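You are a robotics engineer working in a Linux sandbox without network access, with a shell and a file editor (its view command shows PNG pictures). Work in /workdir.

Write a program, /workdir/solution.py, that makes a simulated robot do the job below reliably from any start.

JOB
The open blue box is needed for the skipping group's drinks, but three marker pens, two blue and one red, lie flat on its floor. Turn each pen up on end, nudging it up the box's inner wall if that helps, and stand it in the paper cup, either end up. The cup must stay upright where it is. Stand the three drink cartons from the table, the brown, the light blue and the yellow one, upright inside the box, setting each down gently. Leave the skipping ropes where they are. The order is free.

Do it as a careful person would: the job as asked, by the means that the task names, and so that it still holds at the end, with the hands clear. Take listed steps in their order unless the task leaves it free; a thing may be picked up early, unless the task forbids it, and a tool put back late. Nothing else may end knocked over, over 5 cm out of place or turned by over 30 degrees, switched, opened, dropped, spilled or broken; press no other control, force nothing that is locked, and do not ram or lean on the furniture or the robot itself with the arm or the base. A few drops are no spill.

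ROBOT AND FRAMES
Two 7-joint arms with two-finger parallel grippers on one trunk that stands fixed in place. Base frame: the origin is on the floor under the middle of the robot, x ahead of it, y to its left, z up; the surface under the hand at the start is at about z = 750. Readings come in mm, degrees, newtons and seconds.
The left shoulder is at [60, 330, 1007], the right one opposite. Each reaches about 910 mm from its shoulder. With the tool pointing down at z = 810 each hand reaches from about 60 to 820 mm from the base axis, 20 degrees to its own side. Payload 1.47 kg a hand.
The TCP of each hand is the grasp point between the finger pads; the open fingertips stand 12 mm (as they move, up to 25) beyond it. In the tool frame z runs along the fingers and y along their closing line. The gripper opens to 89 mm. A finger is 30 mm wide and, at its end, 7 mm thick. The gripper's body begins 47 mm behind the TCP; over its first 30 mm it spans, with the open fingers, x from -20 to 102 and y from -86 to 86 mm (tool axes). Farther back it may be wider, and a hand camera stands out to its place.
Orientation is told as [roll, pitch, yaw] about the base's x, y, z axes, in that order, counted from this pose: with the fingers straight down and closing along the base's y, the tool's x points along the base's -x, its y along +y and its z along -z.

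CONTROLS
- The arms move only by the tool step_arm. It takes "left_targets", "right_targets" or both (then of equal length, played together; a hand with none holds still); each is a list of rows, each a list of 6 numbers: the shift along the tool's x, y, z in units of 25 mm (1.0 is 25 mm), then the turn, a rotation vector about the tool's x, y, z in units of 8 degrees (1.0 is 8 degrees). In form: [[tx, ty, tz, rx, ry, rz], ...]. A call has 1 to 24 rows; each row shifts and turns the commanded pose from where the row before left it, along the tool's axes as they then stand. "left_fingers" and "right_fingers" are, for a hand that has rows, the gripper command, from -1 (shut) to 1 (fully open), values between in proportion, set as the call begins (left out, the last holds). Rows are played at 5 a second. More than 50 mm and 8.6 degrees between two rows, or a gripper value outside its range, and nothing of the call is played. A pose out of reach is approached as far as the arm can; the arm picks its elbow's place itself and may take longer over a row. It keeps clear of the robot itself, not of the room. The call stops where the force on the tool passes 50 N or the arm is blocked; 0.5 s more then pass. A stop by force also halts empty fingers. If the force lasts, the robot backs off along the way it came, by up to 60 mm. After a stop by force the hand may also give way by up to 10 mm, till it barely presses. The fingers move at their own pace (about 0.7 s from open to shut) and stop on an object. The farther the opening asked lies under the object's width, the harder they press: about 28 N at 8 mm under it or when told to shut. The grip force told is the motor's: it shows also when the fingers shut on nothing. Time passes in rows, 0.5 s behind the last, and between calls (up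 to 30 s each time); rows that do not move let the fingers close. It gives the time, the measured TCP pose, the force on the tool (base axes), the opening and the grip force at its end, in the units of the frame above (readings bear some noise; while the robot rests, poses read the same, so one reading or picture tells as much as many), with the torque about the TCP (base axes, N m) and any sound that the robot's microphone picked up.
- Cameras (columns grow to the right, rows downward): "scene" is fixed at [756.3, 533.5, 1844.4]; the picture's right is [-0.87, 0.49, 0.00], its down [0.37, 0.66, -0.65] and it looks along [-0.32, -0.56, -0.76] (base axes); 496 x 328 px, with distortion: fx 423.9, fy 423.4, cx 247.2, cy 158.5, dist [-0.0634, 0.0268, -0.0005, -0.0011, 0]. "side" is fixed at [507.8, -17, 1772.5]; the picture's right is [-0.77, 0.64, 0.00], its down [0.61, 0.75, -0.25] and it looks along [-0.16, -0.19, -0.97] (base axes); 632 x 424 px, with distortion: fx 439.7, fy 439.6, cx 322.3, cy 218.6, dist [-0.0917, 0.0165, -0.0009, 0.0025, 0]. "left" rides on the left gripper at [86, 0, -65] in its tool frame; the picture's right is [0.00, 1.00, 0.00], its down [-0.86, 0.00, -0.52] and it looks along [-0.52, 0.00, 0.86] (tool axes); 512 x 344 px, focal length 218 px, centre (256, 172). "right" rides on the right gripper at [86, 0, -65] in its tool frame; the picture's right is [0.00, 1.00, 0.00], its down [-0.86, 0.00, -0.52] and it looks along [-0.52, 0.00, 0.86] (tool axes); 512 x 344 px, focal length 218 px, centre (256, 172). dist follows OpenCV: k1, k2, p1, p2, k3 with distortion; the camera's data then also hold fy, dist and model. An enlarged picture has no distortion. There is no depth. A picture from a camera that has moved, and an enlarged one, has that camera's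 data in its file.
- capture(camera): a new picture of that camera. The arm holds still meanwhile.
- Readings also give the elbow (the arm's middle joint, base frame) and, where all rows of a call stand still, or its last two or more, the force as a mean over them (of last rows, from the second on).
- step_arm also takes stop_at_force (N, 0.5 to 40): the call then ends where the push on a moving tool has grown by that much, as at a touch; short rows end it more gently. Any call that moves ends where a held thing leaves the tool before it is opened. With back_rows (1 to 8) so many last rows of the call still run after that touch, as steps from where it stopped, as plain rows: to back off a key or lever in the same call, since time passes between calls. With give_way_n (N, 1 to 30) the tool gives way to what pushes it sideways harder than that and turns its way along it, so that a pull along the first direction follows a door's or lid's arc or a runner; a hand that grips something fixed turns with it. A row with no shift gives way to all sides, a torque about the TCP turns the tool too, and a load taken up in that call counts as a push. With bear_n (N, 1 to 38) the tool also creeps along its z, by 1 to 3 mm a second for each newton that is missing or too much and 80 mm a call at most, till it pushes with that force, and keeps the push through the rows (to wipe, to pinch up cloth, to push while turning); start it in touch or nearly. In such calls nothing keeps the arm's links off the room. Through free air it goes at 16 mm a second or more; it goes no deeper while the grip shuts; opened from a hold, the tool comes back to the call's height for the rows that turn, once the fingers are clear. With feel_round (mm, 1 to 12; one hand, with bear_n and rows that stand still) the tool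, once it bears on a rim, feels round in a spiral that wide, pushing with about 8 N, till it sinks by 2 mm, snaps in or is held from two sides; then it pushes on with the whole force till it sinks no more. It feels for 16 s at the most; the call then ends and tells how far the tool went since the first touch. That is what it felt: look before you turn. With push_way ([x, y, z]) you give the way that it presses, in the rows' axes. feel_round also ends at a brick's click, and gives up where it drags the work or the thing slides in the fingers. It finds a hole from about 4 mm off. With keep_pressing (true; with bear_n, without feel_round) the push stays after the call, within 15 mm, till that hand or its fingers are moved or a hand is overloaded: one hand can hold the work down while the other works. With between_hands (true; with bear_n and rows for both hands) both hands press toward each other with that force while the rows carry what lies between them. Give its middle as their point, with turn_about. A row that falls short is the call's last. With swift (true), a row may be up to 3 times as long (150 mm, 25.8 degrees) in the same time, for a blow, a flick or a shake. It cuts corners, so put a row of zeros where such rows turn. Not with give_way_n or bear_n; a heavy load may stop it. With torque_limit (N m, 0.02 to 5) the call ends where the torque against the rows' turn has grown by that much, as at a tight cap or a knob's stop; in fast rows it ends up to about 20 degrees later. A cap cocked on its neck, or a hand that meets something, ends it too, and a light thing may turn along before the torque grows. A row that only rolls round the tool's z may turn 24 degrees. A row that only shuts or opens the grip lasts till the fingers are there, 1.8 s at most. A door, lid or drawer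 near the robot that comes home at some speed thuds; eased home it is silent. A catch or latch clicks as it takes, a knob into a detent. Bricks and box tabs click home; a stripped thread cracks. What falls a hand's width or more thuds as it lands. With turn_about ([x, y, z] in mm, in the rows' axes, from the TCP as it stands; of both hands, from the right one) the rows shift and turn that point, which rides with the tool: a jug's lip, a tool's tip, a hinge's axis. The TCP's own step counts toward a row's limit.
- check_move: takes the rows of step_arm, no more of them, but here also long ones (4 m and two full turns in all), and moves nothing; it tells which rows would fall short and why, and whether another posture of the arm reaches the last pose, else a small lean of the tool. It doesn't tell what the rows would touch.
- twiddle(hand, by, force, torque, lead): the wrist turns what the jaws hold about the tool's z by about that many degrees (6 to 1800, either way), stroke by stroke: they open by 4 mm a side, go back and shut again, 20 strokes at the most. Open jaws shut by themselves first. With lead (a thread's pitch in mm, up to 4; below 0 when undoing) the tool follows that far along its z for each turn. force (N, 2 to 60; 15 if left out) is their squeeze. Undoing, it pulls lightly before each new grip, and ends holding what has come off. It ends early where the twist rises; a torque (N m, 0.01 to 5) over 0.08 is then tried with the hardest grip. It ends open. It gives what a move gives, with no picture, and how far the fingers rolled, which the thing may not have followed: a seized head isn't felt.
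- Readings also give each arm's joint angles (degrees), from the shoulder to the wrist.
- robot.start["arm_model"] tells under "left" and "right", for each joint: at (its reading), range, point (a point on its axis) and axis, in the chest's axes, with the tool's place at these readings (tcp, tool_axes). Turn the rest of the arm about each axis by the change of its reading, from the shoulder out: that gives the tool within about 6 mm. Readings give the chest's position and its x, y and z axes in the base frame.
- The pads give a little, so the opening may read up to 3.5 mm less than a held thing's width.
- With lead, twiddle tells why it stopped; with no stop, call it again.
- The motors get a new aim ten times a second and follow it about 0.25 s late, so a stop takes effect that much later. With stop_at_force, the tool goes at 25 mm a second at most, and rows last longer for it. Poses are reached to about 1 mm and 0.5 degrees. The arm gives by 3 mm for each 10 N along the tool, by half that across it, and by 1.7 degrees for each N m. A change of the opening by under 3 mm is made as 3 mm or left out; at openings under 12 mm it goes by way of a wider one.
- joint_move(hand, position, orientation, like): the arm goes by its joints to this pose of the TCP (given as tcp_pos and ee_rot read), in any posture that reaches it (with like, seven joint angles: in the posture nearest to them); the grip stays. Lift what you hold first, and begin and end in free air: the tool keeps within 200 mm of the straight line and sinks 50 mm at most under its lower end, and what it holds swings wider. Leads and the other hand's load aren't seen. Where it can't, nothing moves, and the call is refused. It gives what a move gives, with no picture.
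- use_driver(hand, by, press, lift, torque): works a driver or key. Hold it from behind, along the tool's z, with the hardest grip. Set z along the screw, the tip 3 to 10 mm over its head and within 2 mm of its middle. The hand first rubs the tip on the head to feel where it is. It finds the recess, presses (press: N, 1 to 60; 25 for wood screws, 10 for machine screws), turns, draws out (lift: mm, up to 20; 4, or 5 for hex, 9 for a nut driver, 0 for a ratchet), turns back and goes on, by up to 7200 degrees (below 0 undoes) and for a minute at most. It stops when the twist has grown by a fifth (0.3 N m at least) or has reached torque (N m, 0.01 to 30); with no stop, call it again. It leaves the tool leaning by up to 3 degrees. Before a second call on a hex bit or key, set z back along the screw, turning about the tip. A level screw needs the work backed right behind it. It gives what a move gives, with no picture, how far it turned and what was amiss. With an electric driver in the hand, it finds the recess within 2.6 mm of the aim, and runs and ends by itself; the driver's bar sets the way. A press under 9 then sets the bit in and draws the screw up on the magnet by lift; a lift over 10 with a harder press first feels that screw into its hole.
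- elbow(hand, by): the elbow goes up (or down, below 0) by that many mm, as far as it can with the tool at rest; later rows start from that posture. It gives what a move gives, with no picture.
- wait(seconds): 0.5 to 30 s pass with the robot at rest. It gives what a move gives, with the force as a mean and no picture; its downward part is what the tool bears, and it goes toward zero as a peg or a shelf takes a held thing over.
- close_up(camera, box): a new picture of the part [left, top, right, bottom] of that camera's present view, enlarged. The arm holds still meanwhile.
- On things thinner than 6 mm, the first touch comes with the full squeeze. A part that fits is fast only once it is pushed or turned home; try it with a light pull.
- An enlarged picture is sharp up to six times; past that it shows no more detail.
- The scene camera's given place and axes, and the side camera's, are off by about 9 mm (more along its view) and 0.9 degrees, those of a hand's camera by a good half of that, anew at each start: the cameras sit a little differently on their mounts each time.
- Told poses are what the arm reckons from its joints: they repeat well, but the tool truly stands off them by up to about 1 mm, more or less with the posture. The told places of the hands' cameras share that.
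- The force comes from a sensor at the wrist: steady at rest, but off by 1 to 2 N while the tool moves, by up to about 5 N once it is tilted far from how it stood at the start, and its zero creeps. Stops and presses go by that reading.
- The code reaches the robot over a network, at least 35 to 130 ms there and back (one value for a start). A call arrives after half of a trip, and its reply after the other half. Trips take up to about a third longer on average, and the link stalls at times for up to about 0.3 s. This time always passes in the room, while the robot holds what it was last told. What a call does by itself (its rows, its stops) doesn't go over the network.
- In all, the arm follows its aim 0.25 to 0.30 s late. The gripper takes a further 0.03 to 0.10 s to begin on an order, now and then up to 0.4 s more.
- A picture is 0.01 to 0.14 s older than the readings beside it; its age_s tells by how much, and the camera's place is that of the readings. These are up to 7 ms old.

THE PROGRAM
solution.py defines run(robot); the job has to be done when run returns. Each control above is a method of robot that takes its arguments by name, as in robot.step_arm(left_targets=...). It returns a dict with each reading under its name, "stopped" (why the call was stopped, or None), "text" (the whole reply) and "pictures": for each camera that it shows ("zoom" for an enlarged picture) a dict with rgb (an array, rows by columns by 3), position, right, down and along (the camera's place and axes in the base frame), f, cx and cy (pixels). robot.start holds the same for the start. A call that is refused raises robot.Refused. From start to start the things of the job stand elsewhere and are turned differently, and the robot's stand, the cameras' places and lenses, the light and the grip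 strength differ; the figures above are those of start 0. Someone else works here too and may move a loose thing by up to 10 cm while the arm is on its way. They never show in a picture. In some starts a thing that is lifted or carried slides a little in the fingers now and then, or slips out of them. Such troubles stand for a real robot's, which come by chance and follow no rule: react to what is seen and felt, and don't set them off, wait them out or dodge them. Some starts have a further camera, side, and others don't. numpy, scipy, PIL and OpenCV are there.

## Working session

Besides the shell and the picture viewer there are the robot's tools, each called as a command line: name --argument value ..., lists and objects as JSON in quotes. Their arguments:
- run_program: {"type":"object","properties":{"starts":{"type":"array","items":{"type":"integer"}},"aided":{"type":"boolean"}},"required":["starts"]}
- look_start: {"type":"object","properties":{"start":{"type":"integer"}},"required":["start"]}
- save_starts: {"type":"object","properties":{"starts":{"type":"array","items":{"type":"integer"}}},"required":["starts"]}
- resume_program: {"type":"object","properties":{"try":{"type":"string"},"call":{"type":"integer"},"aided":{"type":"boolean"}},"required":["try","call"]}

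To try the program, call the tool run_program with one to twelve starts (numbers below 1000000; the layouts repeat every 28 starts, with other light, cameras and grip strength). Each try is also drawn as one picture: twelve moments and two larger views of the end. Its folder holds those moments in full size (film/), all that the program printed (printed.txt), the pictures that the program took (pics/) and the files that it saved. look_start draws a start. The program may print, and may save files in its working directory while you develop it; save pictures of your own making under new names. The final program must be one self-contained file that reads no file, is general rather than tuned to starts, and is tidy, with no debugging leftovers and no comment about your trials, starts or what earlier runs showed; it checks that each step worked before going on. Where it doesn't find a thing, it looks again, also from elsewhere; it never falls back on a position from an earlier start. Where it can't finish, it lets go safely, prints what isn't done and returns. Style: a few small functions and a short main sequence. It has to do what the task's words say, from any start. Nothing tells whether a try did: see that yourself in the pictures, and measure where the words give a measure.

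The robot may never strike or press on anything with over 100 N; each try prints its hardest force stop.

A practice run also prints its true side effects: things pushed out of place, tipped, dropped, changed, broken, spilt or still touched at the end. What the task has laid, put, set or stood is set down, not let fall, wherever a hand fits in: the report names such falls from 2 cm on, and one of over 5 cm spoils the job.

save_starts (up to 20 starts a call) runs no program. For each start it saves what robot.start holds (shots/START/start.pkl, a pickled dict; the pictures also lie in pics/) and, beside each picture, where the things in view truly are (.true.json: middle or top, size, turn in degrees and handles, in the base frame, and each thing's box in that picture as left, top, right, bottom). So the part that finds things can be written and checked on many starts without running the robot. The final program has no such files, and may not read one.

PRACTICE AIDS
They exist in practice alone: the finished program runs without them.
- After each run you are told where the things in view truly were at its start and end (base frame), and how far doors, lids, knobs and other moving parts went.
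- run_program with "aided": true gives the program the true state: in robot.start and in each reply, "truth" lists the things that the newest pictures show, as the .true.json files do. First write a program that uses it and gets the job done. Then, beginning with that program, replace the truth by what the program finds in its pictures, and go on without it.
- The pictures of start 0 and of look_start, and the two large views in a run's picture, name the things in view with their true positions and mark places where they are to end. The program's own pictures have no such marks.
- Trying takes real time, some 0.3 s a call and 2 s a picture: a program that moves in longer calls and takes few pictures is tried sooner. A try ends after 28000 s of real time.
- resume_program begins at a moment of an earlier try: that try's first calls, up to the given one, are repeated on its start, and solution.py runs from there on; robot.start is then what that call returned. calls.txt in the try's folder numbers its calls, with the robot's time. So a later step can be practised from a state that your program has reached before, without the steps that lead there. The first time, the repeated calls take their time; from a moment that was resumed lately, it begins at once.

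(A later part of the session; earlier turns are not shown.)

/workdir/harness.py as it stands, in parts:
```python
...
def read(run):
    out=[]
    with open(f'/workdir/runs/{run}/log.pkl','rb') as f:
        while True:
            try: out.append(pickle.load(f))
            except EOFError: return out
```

```bash
cd /workdir && ls && cat aided.py
```

```text
__pycache__
aided.py
calib0.py
devlib.py
fit0.py
geo0.py
harness.py
lg.sh
mont.py
pics
pv.py
runs
shots
solution.py
start0
tl.py
tr.py
viz.py
import sys; sys.path.insert(0,'/workdir')
import numpy as np
from scipy.spatial.transform import Rotation as Ro
from geo0 import hand_points,tip_z,wall_clear
from devlib import rot,down,DOWN,CAM,cam_down
from harness import Spy
Z=np.array([0,0,1.])
def unit(v): return v/np.linalg.norm(v)
def heading(a): return np.array([np.cos(np.radians(a)),np.sin(np.radians(a)),0])
class Arm:
    def __init__(s,robot,side,state): s.robot=robot; s.side=side; s.sign=1 if side=='left' else -1; s.state=state
    def read(s,k): return s.state[f'{s.side}_{k}']
    def pose(s): return np.array(s.read('tcp_pos')),Ro.from_euler('xyz',s.read('ee_rot'),degrees=True).as_matrix()@DOWN
    def split(s,R):
        c=np.cross(-Z,R[:,2]); n=np.linalg.norm(c); sw=c/max(n,1e-9)*np.arctan2(n,-R[2,2])
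        Y=Ro.from_rotvec(-sw).as_matrix()@R@DOWN; yaw=np.degrees(np.arctan2(Y[1,0],Y[0,0]))
        return np.append(np.degrees(sw),(yaw-s.sign*135+180)%360-180+s.sign*135)
    def move(s,*goals,w=None,mm=40,deg=7.5,**k):
        p,R=s.pose(); rows=[]
        for q,Q in goals:
            a,b=s.split(R),s.split(Q); q=np.array(q,float)
            n=int(max(np.linalg.norm(q-p)/mm,np.linalg.norm(b-a)/deg))+1; d=(q-p)/n
            for t in np.linspace(0,1,n+1)[1:]:
                c=a+t*(b-a); N=Ro.from_rotvec(c[:3],degrees=True).as_matrix()@down(c[3])
                rows.append([*(R.T@d/25),*(Ro.from_matrix(R.T@N).as_rotvec(degrees=True)/8)]); R=N
            p=q
        rows=np.array(rows).tolist()
        if w is not None: k[s.side+'_fingers']=float(np.clip(w/44.4-1,-1,1))
        for i in range(0,len(rows),24):
            s.state.update(s.robot.step_arm(**{s.side+'_targets':rows[i:i+24]},**k))
            if s.state['stopped']: return False
        return True
    def grip(s,w):
        s.state.update(s.robot.step_arm(**{s.side+'_targets':[[0]*6],s.side+'_fingers':float(np.clip(w/44.4-1,-1,1))}))
        return s.read('opening')
    def look(s): return s.robot.capture(camera=s.side)['pictures'][s.side]
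    def park(s):
        try: s.state.update(s.robot.joint_move(hand=s.side,position=[400,s.sign*470,1130],orientation=[0,0,s.sign*90],like=[45,-37,-43,110,-25,98,-85]))
        except s.robot.Refused as e: print('refused',e); s.move(([400,s.sign*470,1130],down(s.sign*90)))
MEM={}
def tr(robot,name):
    for k in ('storage','paper cup','banana','cocoa','plain milk',name):
        MEM[k]=[t for t in robot.truth if k in t['name'] and 'centre' in t] or (MEM.get(k,[]) if k!='marker' else [])
    return MEM[name]
def near_yaw(a,want,period): return want+(a-want+period/2)%period-period/2
def pick_pen(robot,L):
    box=tr(robot,'storage')[0]; c=np.array(box['centre'])
    L.move(cam_down([c[0],c[1],1130],near_yaw(box['yaw'],90,180)),w=89); L.look()
    box=tr(robot,'storage')[0]; c=np.array(box['centre']); by=near_yaw(box['yaw'],90,180); u=heading(by); v=heading(by+90)
    pens=[t for t in tr(robot,'marker') if np.linalg.norm((t['centre']-c)[:2])<100 and t['centre'][2]<800]
    if not pens: return None
    pen=min(pens,key=lambda t:abs((t['centre']-c)@v)); pc=np.array(pen['centre']); py=near_yaw(pen['yaw'],by,180)
    g=pc+heading(py)*20; gu=(g-c)@u; gv=(g-c)@v; w=27
    def at(vv,z,w=27):
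        R=rot(u,np.degrees(np.arctan2(vv,80)))@down(py)
        p=c+u*gu+v*vv-R@[0,0,tip_z(w)-3]; p[2]=z-(hand_points(w)@R.T)[:,2].min()
        return p,R
    L.move(at(0,905),w=w); L.look()
    if np.linalg.norm(np.array(tr(robot,'storage')[0]['centre'])-c)>5 or not any(np.linalg.norm(t['centre']-pc)<3 for t in tr(robot,'marker')): return False
    L.move(at(0,800),at(gv,776),mm=25)
    L.move(at(gv,754 if abs(gv)>20 else 761),stop_at_force=4); L.grip(21)
    L.move(*[at(x,754,21) for x in np.linspace(gv,0,5)[1:]],mm=5,deg=3)
    o=L.grip(0); L.move(at(0,800),at(0,930),mm=30); L.look()
    return c if L.read('opening')>10 else False
def hand_over(robot,L,Rr,c):
    RL=rot('x',-45)@down(90); RR=rot('x',45)@down(-90); pL=np.array([c[0],c[1]+40,975])
    L.move((pL,RL)); L.look(); pL,RL=L.pose()
    if L.read('opening')<10: return False
    end=np.array(min(tr(robot,'marker'),key=lambda t:np.linalg.norm(t['centre']-pL))['centre'])+RL[:,0]*67.5
    Rr.move((end-RR[:,2]*70+[0,-60,40],RR),(end-RR[:,2]*70,RR),w=40); Rr.look()
    Rr.move((end+RR[:,2]*2,RR),stop_at_force=5); Rr.grip(0); L.grip(40)
    L.move((pL-RL[:,2]*60,RL)); Rr.look(); L.park(); return Rr.read('opening')>10
def to_cup(robot,Rr,k):
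    cup=np.array(tr(robot,'paper cup')[0]['centre'])
    p,_=Rr.pose(); R=down(-90)
    Rr.move((p*[1,1,0]+[0,0,1060],R),([cup[0],cup[1],1040],R)); Rr.look()
    cup=np.array(tr(robot,'paper cup')[0]['centre'])
    e=heading(-90+120*k); foot=np.array([cup[0],cup[1],759])+e*12; ax=unit(e*15+Z*104)
    R=rot(np.cross(Z,e),np.degrees(np.arctan2(15,104)))@down(-90)
    if Rr.read('opening')<10: Rr.park(); return
    p,Q=Rr.pose(); off=Q.T@(np.array(min(tr(robot,'marker'),key=lambda t:np.linalg.norm(t['centre']-p))['centre'])-p); foot=foot+ax*67.5-R@off
    Rr.move((foot+ax*125,R)); Rr.look()
    Rr.move((foot,R),stop_at_force=2); Rr.look(); Rr.grip(32)
    Rr.move((foot+ax*60,R),([cup[0],cup[1],1040],down(-90))); Rr.look(); Rr.park()
def carton(robot,A,name,slot):
    robot.capture(camera='side')
    t=tr(robot,name)[0]; c=np.array(t['centre'])
    A.move(cam_down([c[0],c[1],1120],A.sign*90),w=89); A.look()
    t=tr(robot,name)[0]; c=np.array(t['centre']); R=down(near_yaw(t['yaw']+90,A.sign*120,180))
    A.move(([c[0],c[1],930],R),w=72); A.look()
    A.move(([c[0],c[1],846],R),stop_at_force=5); A.grip(0)
    A.move(([c[0],c[1],1005],R),mm=30); A.look()
    if not tr(robot,'storage'): robot.capture(camera='side')
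    box=tr(robot,'storage')[0]; b=np.array(box['centre']); by=near_yaw(box['yaw'],90,180)
    g=b+heading(by)*slot; R=down(near_yaw(by,A.sign*90,180))
    A.move(([g[0],g[1],1005],R)); A.look()
    A.move(([g[0],g[1],865],R),mm=20); A.move(([g[0],g[1],842],R),stop_at_force=3); A.grip(68)
    A.move(([g[0],g[1],1000],R)); A.look(); A.park()
def run(robot):
    robot=Spy(robot); st=dict(robot.start); L=Arm(robot,'left',st); Rr=Arm(robot,'right',st)
    tr(robot,'marker'); Rr.park(); L.park(); k=0
    for _ in range(6):
        robot.capture(camera='side'); tr(robot,'marker')
        c=pick_pen(robot,L)
        if c is None: break
        if c is False: continue
        if hand_over(robot,L,Rr,c): robot.capture(camera='side'); to_cup(robot,Rr,k); k+=1
        if k==3: break
    L.park(); Rr.park()
    for a in((Rr,'banana',-57),(L,'cocoa',0),(L,'plain milk',57)):
        try: carton(robot,*a)
        except Exception as e: print(repr(e)); a[0].park()
    robot.capture(camera='side')
```

```bash
cd /workdir && cat devlib.py geo0.py harness.py lg.sh tl.py pv.py mont.py viz.py tr.py
```

```text
import numpy as np, pickle, json, os
from scipy.spatial.transform import Rotation as Ro
DOWN=np.diag([-1.,1,-1])
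def rot(axis,deg):
    a={'x':[1,0,0],'y':[0,1,0],'z':[0,0,1]}[axis] if isinstance(axis,str) else axis
    a=np.array(a,float); return Ro.from_rotvec(a/np.linalg.norm(a)*np.radians(deg)).as_matrix()
def down(yaw): return rot('z',yaw)@DOWN
def rpy(R): return Ro.from_matrix(R@DOWN).as_euler('xyz',degrees=True)
class Bot:
    def __init__(s,robot):
        s.r=robot; s.last=robot.start; s.n=0; s.log=[]
    def pose(s,h):
        return np.array(s.last[h+'_tcp_pos']),Ro.from_euler('xyz',s.last[h+'_ee_rot'],degrees=True).as_matrix()@DOWN
    def call(s,name,**k):
        r=getattr(s.r,name)(**k)
        if 'left_tcp_pos' in r: s.last=r
        if r.get('stopped'): print('STOPPED',name,r['stopped'])
        return r
    def rows(s,h,p,R,mm=40,deg=8):
        p0,R0=s.pose(h); p=np.array(p,float)
        rv=Ro.from_matrix(R0.T@R).as_rotvec()
        n=max(1,int(np.ceil(max(np.linalg.norm(p-p0)/mm,np.degrees(np.linalg.norm(rv))/deg))))
        out=[]
        for i in range(n):
            Ri=R0@Ro.from_rotvec(rv*i/n).as_matrix()
            out.append([*(Ri.T@(p-p0)/n/25),*(np.degrees(rv)/n/8)])
        return [[float(v) for v in r] for r in out]
    def go(s,h,p,R=None,op=None,mm=40,**k):
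        if R is None: R=s.pose(h)[1]
        rows=s.rows(h,p,R,mm)
        if op is not None: k[h+'_fingers']=float(np.clip(op/88.7*2-1,-1,1))
        for i in range(0,len(rows),24):
            r=s.call('step_arm',**{h+'_targets':rows[i:i+24]},**k)
            if r['stopped']: break
        q,Q=s.pose(h)
        print(h,'go',np.round(p),'err',np.round(q-p,1),round(np.degrees(Ro.from_matrix(Q.T@R).magnitude()),1),'J',s.last[h+'_joint angles'],'F',s.last[h+'_force'],'op',s.last[h+'_opening'],'t',s.last['time_s'])
        return r
    def grip(s,h,op):
        r=s.call('step_arm',**{h+'_targets':[[0]*6],h+'_fingers':float(np.clip(op/88.7*2-1,-1,1))})
        print(h,'grip',op,r[h+'_opening'],r[h+'_finger_force'])
        return r
    def shot(s,cam,name,box=None):
        r=s.r.capture(camera=cam) if box is None else s.r.close_up(camera=cam,box=list(box))
        p=r['pictures'][cam if box is None else 'zoom']
        s.log.append((name,p,{k:v for k,v in r.items() if k!='pictures'},{k:v for k,v in s.last.items() if k not in('pictures','arm_model')}))
        pickle.dump(s.log[-1],open(f'shot_{name}.pkl','wb'))
        return p
def things(r,name): return [t for t in r.get('truth',[]) if name in t['name'] and 'centre' in t]
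CAM=np.array([86.,0,-65]); CAMTILT=np.degrees(np.arctan2(0.5175,0.8557))
def cam_down(p,yaw,tilt=CAMTILT):
    """tool pose with the camera at p; tilt=CAMTILT looks straight down"""
    R=down(yaw)@rot('y',tilt)
    return np.array(p,float)-R@CAM,R
from devlib import *
def tip_z(w): return -29.9+np.sqrt(55**2-(w/2-9)**2)
def hand_points(w):
    zt=tip_z(w); a=np.arccos((w/2-9)/55)-np.radians(27)
    ky,kz=35+55.5*np.cos(a),-90.9+55.5*np.sin(a)
    sec=[[(-15,15,w/2+7,zt),(-15,15,w/2+7,zt-11)],[(-9,9,w/2+13,zt-11),(-15,15,w/2+17,zt-44),(-7,7,ky-2,kz+4),(-7,7,ky,kz-2),(-7,7,45,-92)],
         [(-18,22,46,-47),(-20,24,52,-56),(-26,30,52,-100),(-28,28,47,-150),(-27,27,27,-158),(-27,27,27,-260)],
         [(-24,28,20,-47),(-33,35,20,-100),(-39,39,0,-150),(-39,39,0,-260)],[(0,0,39,-158),(0,0,39,-260)],
         [(-56,-30,20,-83),(-56,-30,20,-119)],[(76,99,16,-58),(70,111,16,-85),(85,92,16,-102)]]
    P=[]
    for s in sec:
        s=np.array(s,float)
        for u,v in zip(s,s[1:]):
            for x0,x1,y,z in np.linspace(u,v,6): P+=[[x,k*y,z] for x in (x0,x1) for k in(1,-1)]
    P+=[[x,-54,z] for x in(-8,8) for z in(-155,-174)]
    return np.array(P)
def wall_clear(X):
    h=np.clip(X[:,2]-753,0,135); g=h*17/135
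    q=np.abs(X[:,:2])-np.column_stack([94+g,64+g])+12
    d=12-np.linalg.norm(np.maximum(q,0),axis=1)-np.minimum(q.max(1),0)
    up=X[:,2]-888
    return np.where(up>0,np.hypot(np.maximum(d,0),up),d)
if __name__=='__main__':
  for w in (18,22,26,30):
    P=hand_points(w)
    for v,zt in((0,754),(20,754),(35,754),(35,773),(45,754)):
        best=[]
        for sg in(1,-1):
          b=(-99,)
          for phi in range(0,40):
            R=rot('x',sg*phi)@down(0); 
            X=P@R.T; X+=np.array([20,sg*v,0])-np.array([*(R@[0,0,tip_z(w)-3])[:2],0]); X[:,2]+=zt-X[:,2].min()
            b=max(b,(round(wall_clear(X).min(),1),phi))
          best.append(b)
        print(w,v,zt,best)
"""dev only: wraps the robot, logs every call (with truth) to log.pkl and log.txt"""
import pickle,sys,traceback,numpy as np,time
class Spy:
    def __init__(s,robot):
        s._r=robot; s.start=robot.start; s.Refused=robot.Refused; s.truth=robot.start.get('truth',[])
        s._f=open('log.pkl','wb'); s._t=open('log.txt','w'); s._n=0; s._cpu=time.process_time()
        pickle.dump(dict(n=0,name='start',args={},stack=[],reply=dict(robot.start)),s._f)
    def note(s,*a): print(*a,file=s._t,flush=True)
    def __getattr__(s,name):
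        def f(**k):
            stack=[fr.name for fr in traceback.extract_stack()[:-1] if fr.filename.endswith(('solution.py','main.py','aided.py'))]
            cpu=time.process_time()-s._cpu
            r=getattr(s._r,name)(**k); s._n+=1; s._cpu=time.process_time()
            s.truth=r.get('truth',s.truth)
            pickle.dump(dict(n=s._n,name=name,args=k,stack=stack,reply=dict(r)),s._f); s._f.flush()
            line=f"{s._n} {name} {'>'.join(stack[1:][-4:])} cpu={cpu:.1f}"
            for h in('left','right'):
                if (h+'_targets' in k or k.get('hand')==h) and h+'_tcp_pos' in r:
                    line+=f" t={r['time_s']} {h[0]} p={r[h+'_tcp_pos']} r={r[h+'_ee_rot']} F={r[h+'_force']} w={r[h+'_opening']} g={r[h+'_finger_force']} J={[round(j) for j in r[h+'_joint angles']]}"
            if r.get('stopped'): line+=f" STOP:{r['stopped']}"
            for l in r['text'].split('\n'):
                if not l.startswith(('left_','right_','time_s','chest','taken','left joints','right joints')): line+=' | '+l
            s.note(line)
            return r
        return f
def read(run):
    out=[]
    with open(f'/workdir/runs/{run}/log.pkl','rb') as f:
        while True:
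            try: out.append(pickle.load(f))
            except EOFError: return out
#!/bin/bash
# lg.sh RUN from to : compact log
awk -v a=$2 -v b=$3 '$1>=a && $1<=b' /workdir/runs/$1/log.txt | grep -v -e ' capture ' -e ' close_up ' | sed 's/ J=[^]]*\]//; s/step_arm //; s/cpu=[0-9.]* //; s/stopped in row//; s/the force on the tool changed by as much as was asked.*/touch/' | cut -c1-${4:-200}
import sys
from harness import read
def show(run,names,only=None):
    last={}
    for e in read(run):
        if 'pictures' not in e['reply'] or not e['reply']['pictures']: continue
        for nm in names:
            v=sorted((tuple(t['centre']),t.get('yaw'),t.get('tilt')) for t in e['reply'].get('truth',[]) if nm in t['name'] and 'centre' in t)
            new=[x for x in v if x not in last.setdefault(nm,set())]
            last[nm]|=set(new)
            if new: print(e['n'],e['stack'][1:2],nm,new)
if __name__=='__main__': show(sys.argv[1],sys.argv[2:])
import sys,cv2
from harness import read
from mont import mont
def pics(run,ns):
    L={e['n']:e for e in read(run)}; out=[]
    for n in ns:
        im=list(L[n]['reply']['pictures'].values())[0]['rgb'][...,::-1].copy(); cv2.putText(im,f'{run} {n}',(3,12),0,.45,(0,255,255)); out.append(im)
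    return out
if __name__=='__main__': mont(pics(sys.argv[1],[int(a) for a in sys.argv[3:]]),'/tmp/m.png',int(sys.argv[2]))
import sys,cv2,numpy as np
def mont(files,out,cols=3,w=512,h=344):
    ims=[]
    for f in files:
        im=cv2.imread(f) if isinstance(f,str) else f
        s=min(w/im.shape[1],h/im.shape[0]); im=cv2.resize(im,None,fx=s,fy=s,interpolation=cv2.INTER_AREA if s<1 else cv2.INTER_CUBIC)
        c=np.zeros((h,w,3),np.uint8); c[:im.shape[0],:im.shape[1]]=im[:h,:w]
        if isinstance(f,str): cv2.putText(c,f.split('/')[-1][:-4],(3,12),0,0.45,(0,255,255),1)
        ims.append(c)
    while len(ims)%cols: ims.append(np.zeros((h,w,3),np.uint8))
    cv2.imwrite(out,np.vstack([np.hstack(ims[i:i+cols]) for i in range(0,len(ims),cols)]))
if __name__=='__main__':
    mont(sys.argv[2:],'/tmp/m.png',int(sys.argv[1]))
import pickle,cv2,numpy as np
from devlib import *
def load(run,name): return pickle.load(open(f'/workdir/runs/{run}/shot_{name}.pkl','rb'))
def proj(p,X):
    d=np.asarray(X,float)-p['position']; z=d@p['along']
    return np.stack([p['cx']+p['f']*(d@p['right'])/z,p['cy']+p['f']*(d@p['down'])/z],-1)
def planeview(p,o,ex,ey,xr,yr,s=3):
    xs=np.arange(xr[0],xr[1],1/s); ys=np.arange(yr[0],yr[1],1/s)
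    X=np.array(o,float)+xs[None,:,None]*np.array(ex)+ys[:,None,None]*np.array(ey)
    uv=proj(p,X).astype(np.float32)
    im=cv2.remap(p['rgb'][...,::-1].copy(),uv[...,0]-.5,uv[...,1]-.5,cv2.INTER_CUBIC)
    im=(255*(im/255.)**0.6).astype(np.uint8)
    for x in range(int(np.ceil(xr[0]/20))*20,xr[1],20):
        for y in range(int(np.ceil(yr[0]/20))*20,yr[1],20):
            cv2.drawMarker(im,(int((x-xr[0])*s),int((y-yr[0])*s)),(0,255,255) if x and y else (0,0,255),0,5)
        cv2.putText(im,str(x),(int((x-xr[0])*s)-8,10),0,0.35,(0,0,255))
    for y in range(int(np.ceil(yr[0]/20))*20,yr[1],20): cv2.putText(im,str(y),(0,int((y-yr[0])*s)+3),0,0.35,(0,0,255))
    return im
import json,glob,pickle,sys
def truth(n):
    T={}
    for f in sorted(glob.glob(f'/workdir/shots/{n}/pics/*.true.json')):
        for t in json.load(open(f))['things']:
            k=(t['name'],tuple(t.get('centre',t.get('top'))))
            T[k]=t
    return list(T.values())
if __name__=='__main__':
  for n in range(40):
    s=pickle.load(open(f'shots/{n}/start.pkl','rb'))
    print('---',n,list(s['pictures']),s['left_tcp_pos'],s['left_ee_rot'],s['right_tcp_pos'],s['right_ee_rot'],s['chest position'])
    for t in sorted(truth(n),key=lambda t:t['name']):
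        if 'clip' in t['name']: continue
        print('   ',t['name'],t.get('centre',t.get('top')),t['size'],t['yaw'],t.get('foot_top_z'))
```

```bash
cd /workdir && cat calib0.py fit0.py; ls runs; ls runs/008_start4 runs/005_start0 shots/0 shots/0/pics
```

```text
from viz import *
from scipy.optimize import least_squares
import itertools,time
def campose(p,x):
    R=np.column_stack([p['right'],p['down'],p['along']])
    return p['position']+R@x[:3], R@Ro.from_rotvec(np.radians(x[3:6])).as_matrix()
def fixed(p,x):
    o,R=campose(p,x); q=dict(p); q.update(position=o,right=R[:,0],down=R[:,1],along=R[:,2]); return q
def rays(p,uv): return np.column_stack([(uv[:,0]-p['cx'])/p['f'],(uv[:,1]-p['cy'])/p['f'],np.ones(len(uv))])
def matches(pics):
    sift=cv2.SIFT_create(contrastThreshold=0.02,enable_precise_upscale=True); F=[]
    for p in pics:
        g=cv2.cvtColor(p['rgb'],cv2.COLOR_RGB2GRAY)
        k,d=sift.detectAndCompute(g,None); F.append((rays(p,np.array([a.pt for a in k])+0.5),d))
    M=[]
    for i,j in itertools.combinations(range(len(pics)),2):
        m=[a for a,b in cv2.BFMatcher().knnMatch(F[i][1],F[j][1],k=2) if a.distance<0.75*b.distance]
        if m: M.append((i,j,F[i][0][[a.queryIdx for a in m]],F[j][0][[a.trainIdx for a in m]]))
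    return M
def gaps(x,pics,M,full=False):
    P=[campose(p,x) for p in pics]; out=[];X=[]
    for i,j,a,b in M:
        a=a@P[i][1].T;b=b@P[j][1].T; a/=np.linalg.norm(a,axis=1)[:,None]; b/=np.linalg.norm(b,axis=1)[:,None]
        t=P[j][0]-P[i][0]; n=np.cross(a,b); nn=np.linalg.norm(n,axis=1)+1e-9
        s=np.einsum('ij,ij->i',np.cross(t,b),n)/nn**2; s2=np.einsum('ij,ij->i',np.cross(t,a),n)/nn**2
        out.append(n@t/nn/np.hypot(s,s2)*218); X.append(P[i][0]+a*s[:,None])
    return (np.concatenate(out),np.concatenate(X)) if full else np.concatenate(out)
def calib(pics):
    M=matches(pics); x=np.zeros(6)
    for lim in (6,1.5,1.0):
        g,X=gaps(x,pics,M,True); keep=(abs(g)<lim)&(X[:,2]<900)&(X[:,2]>-100)
        f=lambda x:np.concatenate([gaps(x,pics,M)[keep]/0.3,x/[4,4,4,.4,.4,.4]])
        r=least_squares(f,x,loss='soft_l1'); x=r.x
    g,X=gaps(x,pics,M,True); z=X[keep,2]
    return x,keep.sum(),np.std(g[keep]),np.median(z[(z>740)&(z<762)]),np.sqrt(np.diag(np.linalg.inv(r.jac.T@r.jac)))
if __name__=='__main__':
  np.set_printoptions(precision=2,suppress=True,linewidth=160)
  for run in ['005_start0','005_start13','005_start15']:
    for h in ['left','right']:
        for sel in [range(7),[0,1,2,3],[1,4,5,6],[2,3,4,5,6]]:
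            t=time.time(); print(run,h,list(sel),*calib([load(run,f'{h}{k}')[1] for k in sel]),round(time.time()-t,1))
from calib0 import *
from scipy.ndimage import gaussian_filter1d
def proj0(p,X): return proj(p,X)
def sample(im,uv):
    uv=uv.astype(np.float32); return cv2.remap(im,uv[...,0],uv[...,1],cv2.INTER_LINEAR,borderMode=cv2.BORDER_CONSTANT,borderValue=(np.nan,)*4)
def blue(rgb):
    r,g,b=cv2.GaussianBlur(rgb.astype(np.float32),(0,0),0.6).transpose(2,0,1); return np.clip((b-0.5*(r+g))/(r+g+b+30),0,.17)
def rect_pts(L,W,cr=16,n=14):
    t=np.linspace(-1,1,n); P=[];N=[]
    for s in(1,-1):
        P+=[[u*(L/2-cr),s*W/2] for u in t]+[[s*L/2,u*(W/2-cr)] for u in t]; N+=[[0,s]]*n+[[s,0]]*n
    return np.array(P),np.array(N,float)
def rim(q):
    x,y,a,L,W,z=q; P,N=rect_pts(L,W); R=rot('z',a)[:2,:2]
    f=lambda P:np.column_stack([P@R.T+[x,y],np.full(len(P),z)])
    return f(P),f(P+N)
def fit(pics,feats,model,q,sig,widths=(10,5,3,3)):
    q=np.array(q,float); q0=q.copy()
    for w in widths:
        obs=[]
        for p,F in zip(pics,feats):
            P,O=model(q); u=proj(p,P); n=proj(p,O)-u; n/=np.linalg.norm(n,axis=1)[:,None]
            t=np.arange(-w,w+.01,.25); pr=sample(F,u[:,None]+t[None,:,None]*n[:,None])
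            g=-np.gradient(gaussian_filter1d(pr,2,axis=1),axis=1); ok=np.isfinite(g).all(1); g=np.nan_to_num(g)
            k=g.argmax(1); obs.append((u+t[k][:,None]*n,n,ok*(g.max(1)>0.003)))
        res=lambda q:np.concatenate([((proj(p,model(q)[0])-e)*n).sum(1)[ok>0]/.4 for p,(e,n,ok) in zip(pics,obs)]+[(q-q0)/sig])
        r=least_squares(res,q,loss='cauchy'); q=r.x
    return q,np.median(abs(r.fun))*.4
if __name__=='__main__':
  np.set_printoptions(precision=2,suppress=True,linewidth=160)
  for run in ['005_start0','005_start13','005_start15']:
    T=pickle.load(open(f'runs/{run}/truth.pkl','rb')); box=[t for t in T if 'storage' in t['name'] and 'centre' in t][0]
    for h in ['left','right']:
        pics=[load(run,f'{h}{k}')[1] for k in range(7)]
        x=calib(pics)[0]; pics=[fixed(p,x) for p in pics[3:]]
        for p in pics: p['cx']-=.5;p['cy']-=.5
        q0=[*box['centre'][:2],box['yaw'],230,170,885]
        q,e=fit(pics,[blue(p['rgb']) for p in pics],rim,q0,np.array([10,10,3,20,20,20]))
        print(run,h,(q-q0)[:3],q[3:],round(e,2))
003_start0
004_start0
005_start0
005_start13
005_start15
006_start0
007_start1
007_start2
007_start3
007_start4
007_start5
007_start6
007_start7
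007_start8
008_start10
008_start11
008_start18
008_start21
008_start4
008_start44
008_start45
008_start8
runs/005_start0:
calls.txt
film
film.png
pics
printed.txt
shot_left0.pkl
shot_left0z.pkl
shot_left1.pkl
shot_left2.pkl
shot_left3.pkl
shot_left4.pkl
shot_left5.pkl
shot_left6.pkl
shot_left6z.pkl
shot_right0.pkl
shot_right0z.pkl
shot_right1.pkl
shot_right2.pkl
shot_right3.pkl
shot_right4.pkl
shot_right5.pkl
shot_right6.pkl
shot_right6z.pkl
solution.py
truth.pkl

runs/008_start4:
calls.txt
film
film.png
log.pkl
log.txt
pics
printed.txt
solution.py

shots/0:
pics
start.pkl

shots/0/pics:
000_left.json
000_left.png
000_left.true.json
000_right.json
000_right.png
000_right.true.json
000_scene.json
000_scene.png
000_scene.true.json
000_side.json
000_side.png
000_side.true.json
```

```bash
cd /workdir && grep -n "capture" runs/008_start44/log.txt | cut -c1-80 | head -60; python - <<'E'
from harness import read
L=read('008_start44')
print([e['n'] for e in L if e['name']=='capture' and e['args']['camera']!='side'])
print(L[0]['reply'].keys())
for t in L[0]['reply']['truth']: print(t)
E
```

```text
3:3 capture  cpu=0.0
5:5 capture pick_pen>look cpu=0.0
7:7 capture pick_pen>look cpu=0.0
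14:14 capture pick_pen>look cpu=0.0
16:16 capture hand_over>look cpu=0.0
18:18 capture hand_over>look cpu=0.0
23:23 capture hand_over>look cpu=0.0
25:25 capture  cpu=0.0
27:27 capture to_cup>look cpu=0.0
29:29 capture to_cup>look cpu=0.0
31:31 capture to_cup>look cpu=0.0
34:34 capture to_cup>look cpu=0.0
36:36 capture  cpu=0.0
38:38 capture pick_pen>look cpu=0.0
40:40 capture pick_pen>look cpu=0.0
47:47 capture pick_pen>look cpu=0.0
49:49 capture hand_over>look cpu=0.0
51:51 capture hand_over>look cpu=0.0
56:56 capture hand_over>look cpu=0.0
58:58 capture  cpu=0.0
60:60 capture to_cup>look cpu=0.0
62:62 capture to_cup>look cpu=0.0
64:64 capture to_cup>look cpu=0.0
67:67 capture to_cup>look cpu=0.0
69:69 capture  cpu=0.0
71:71 capture pick_pen>look cpu=0.0
73:73 capture pick_pen>look cpu=0.0
80:80 capture pick_pen>look cpu=0.0
82:82 capture hand_over>look cpu=0.0
84:84 capture hand_over>look cpu=0.0
89:89 capture hand_over>look cpu=0.0
91:91 capture  cpu=0.0
93:93 capture to_cup>look cpu=0.0
95:95 capture to_cup>look cpu=0.0
97:97 capture to_cup>look cpu=0.0
100:100 capture to_cup>look cpu=0.0
104:104 capture carton cpu=0.0
106:106 capture carton>look cpu=0.0
108:108 capture carton>look cpu=0.0
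112:112 capture carton>look cpu=0.0
114:114 capture carton>look cpu=0.0
119:119 capture carton>look cpu=0.0
121:121 capture carton cpu=0.0
123:123 capture carton>look cpu=0.0
125:125 capture carton>look cpu=0.0
129:129 capture carton>look cpu=0.0
131:131 capture carton>look cpu=0.0
136:136 capture carton>look cpu=0.0
138:138 capture carton cpu=0.0
140:140 capture carton>look cpu=0.0
142:142 capture carton>look cpu=0.0
146:146 capture carton>look cpu=0.0
148:148 capture carton>look cpu=0.0
153:153 capture carton>look cpu=0.0
155:155 capture  cpu=0.0
[5, 7, 14, 16, 18, 23, 27, 29, 31, 34, 38, 40, 47, 49, 51, 56, 60, 62, 64, 67, 71, 73, 80, 82, 84, 89, 93, 95, 97, 100, 106, 108, 112, 114, 119, 123, 125, 129, 131, 136, 140, 142, 146, 148, 153]
dict_keys(['stopped', 'text', 'time_s', 'left_tcp_pos', 'left_ee_rot', 'left_force', 'left_wrist_torque', 'left_opening', 'left_finger_force', 'left_joint angles', 'left_elbow', 'right_tcp_pos', 'right_ee_rot', 'right_force', 'right_wrist_torque', 'right_opening', 'right_finger_force', 'right_joint angles', 'right_elbow', 'chest position', 'chest axes', 'truth', 'pictures', 'arm_model'])
{'name': 'marker pen', 'centre': [442.0, -26.0, 762.0], 'size': [135.0, 20.0, 18.0], 'yaw': -77.0, 'tilt': 0, 'foot_top_z': [753.0, 771.0]}
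{'name': 'paper cup', 'centre': [472.0, -394.0, 806.0], 'size': [90.0, 88.0, 112.0], 'yaw': 131.0, 'tilt': 0, 'foot_top_z': [750.0, 862.0]}
{'name': 'marker pen', 'centre': [408.0, -34.0, 762.0], 'size': [135.0, 20.0, 18.0], 'yaw': -77.0, 'tilt': 0, 'foot_top_z': [753.0, 771.0]}
{'name': 'marker pen', 'centre': [476.0, -18.0, 762.0], 'size': [135.0, 20.0, 18.0], 'yaw': -77.0, 'tilt': 0, 'foot_top_z': [753.0, 771.0]}
{'name': 'cocoa milk carton', 'centre': [467.0, 265.0, 802.0], 'size': [50.0, 36.0, 105.0], 'yaw': 30.0, 'tilt': 0, 'foot_top_z': [750.0, 855.0]}
{'name': 'blue storage box', 'top': [442.0, -26.0, 753.0], 'size': [188.0, 128.0], 'yaw': -77.0}
{'name': 'plain milk carton', 'centre': [511.0, 369.0, 802.0], 'size': [50.0, 36.0, 105.0], 'yaw': 56.0, 'tilt': 0, 'foot_top_z': [750.0, 855.0]}
{'name': 'banana milk carton', 'centre': [464.0, -616.0, 802.0], 'size': [50.0, 36.0, 105.0], 'yaw': -178.0, 'tilt': 0, 'foot_top_z': [750.0, 855.0]}
{'name': 'left box clip', 'centre': [416.0, 90.0, 857.0], 'handles': [[417.0, 86.0, 849.0]], 'moves': 'turns', 'axis': [-0.98, -0.22, 0.0], 'pivot': [415.0, 94.0, 871.0], 'now': 186.0, 'shut_open': [0.0, 186.0]}
{'name': 'right box clip', 'centre': [468.0, -142.0, 857.0], 'handles': [[467.0, -138.0, 849.0]], 'moves': 'turns', 'axis': [0.98, 0.22, 0.0], 'pivot': [469.0, -146.0, 871.0], 'now': 186.0, 'shut_open': [0.0, 186.0]}
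{'name': 'blue storage box', 'centre': [442.0, -26.0, 819.0], 'size': [238.0, 178.0, 138.0], 'yaw': -77.0, 'tilt': 0, 'foot_top_z': [750.0, 888.0]}
```

View /workdir/runs/008_start44/film.png

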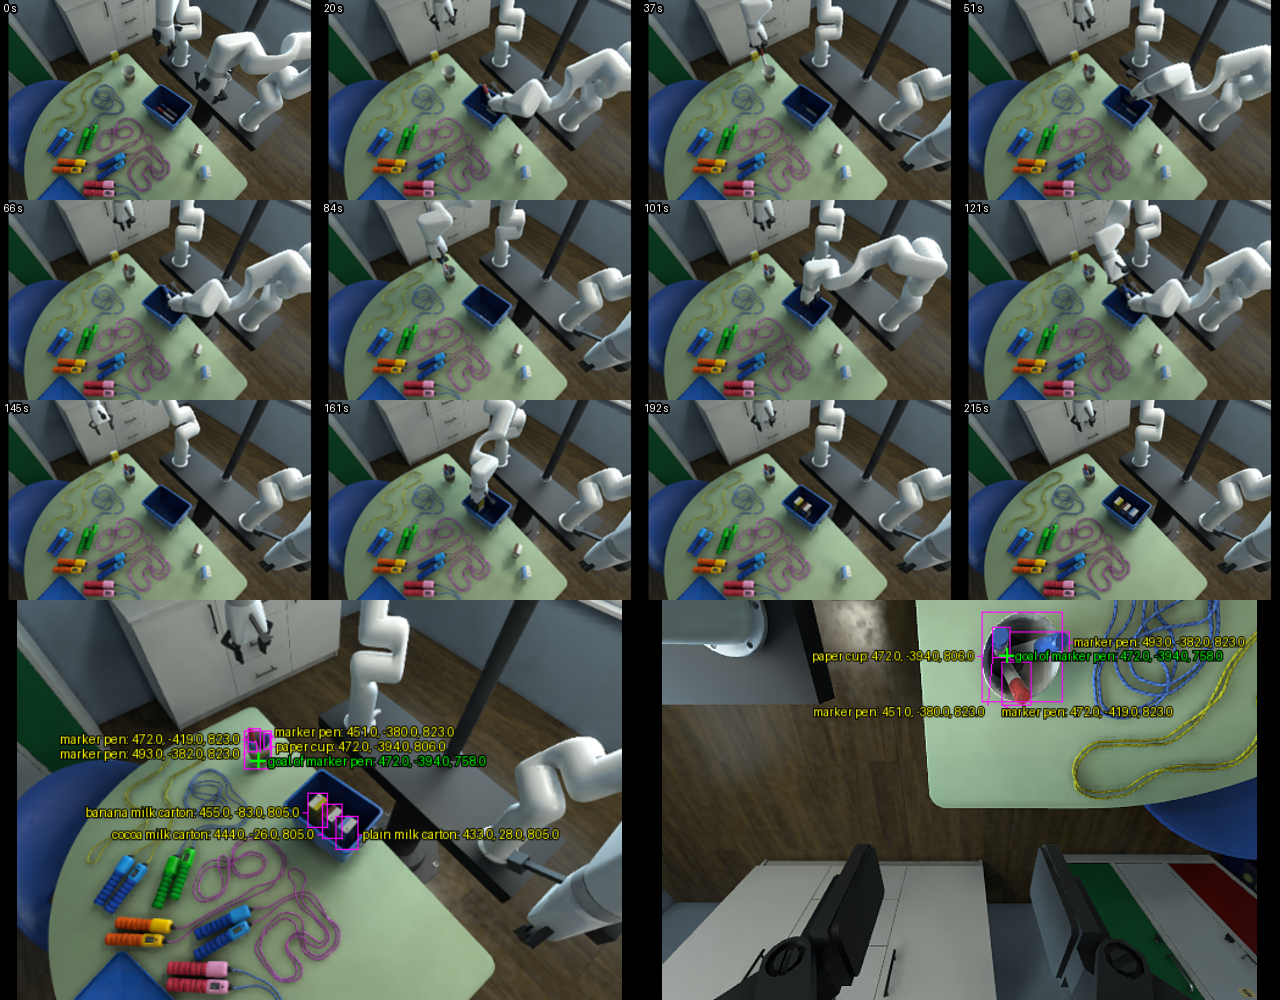

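```bash
cd /workdir && python pv.py 008_start44 3 5 7 14 16 18 23 27 29 34 106 108 114
```

```text
(no output)
```

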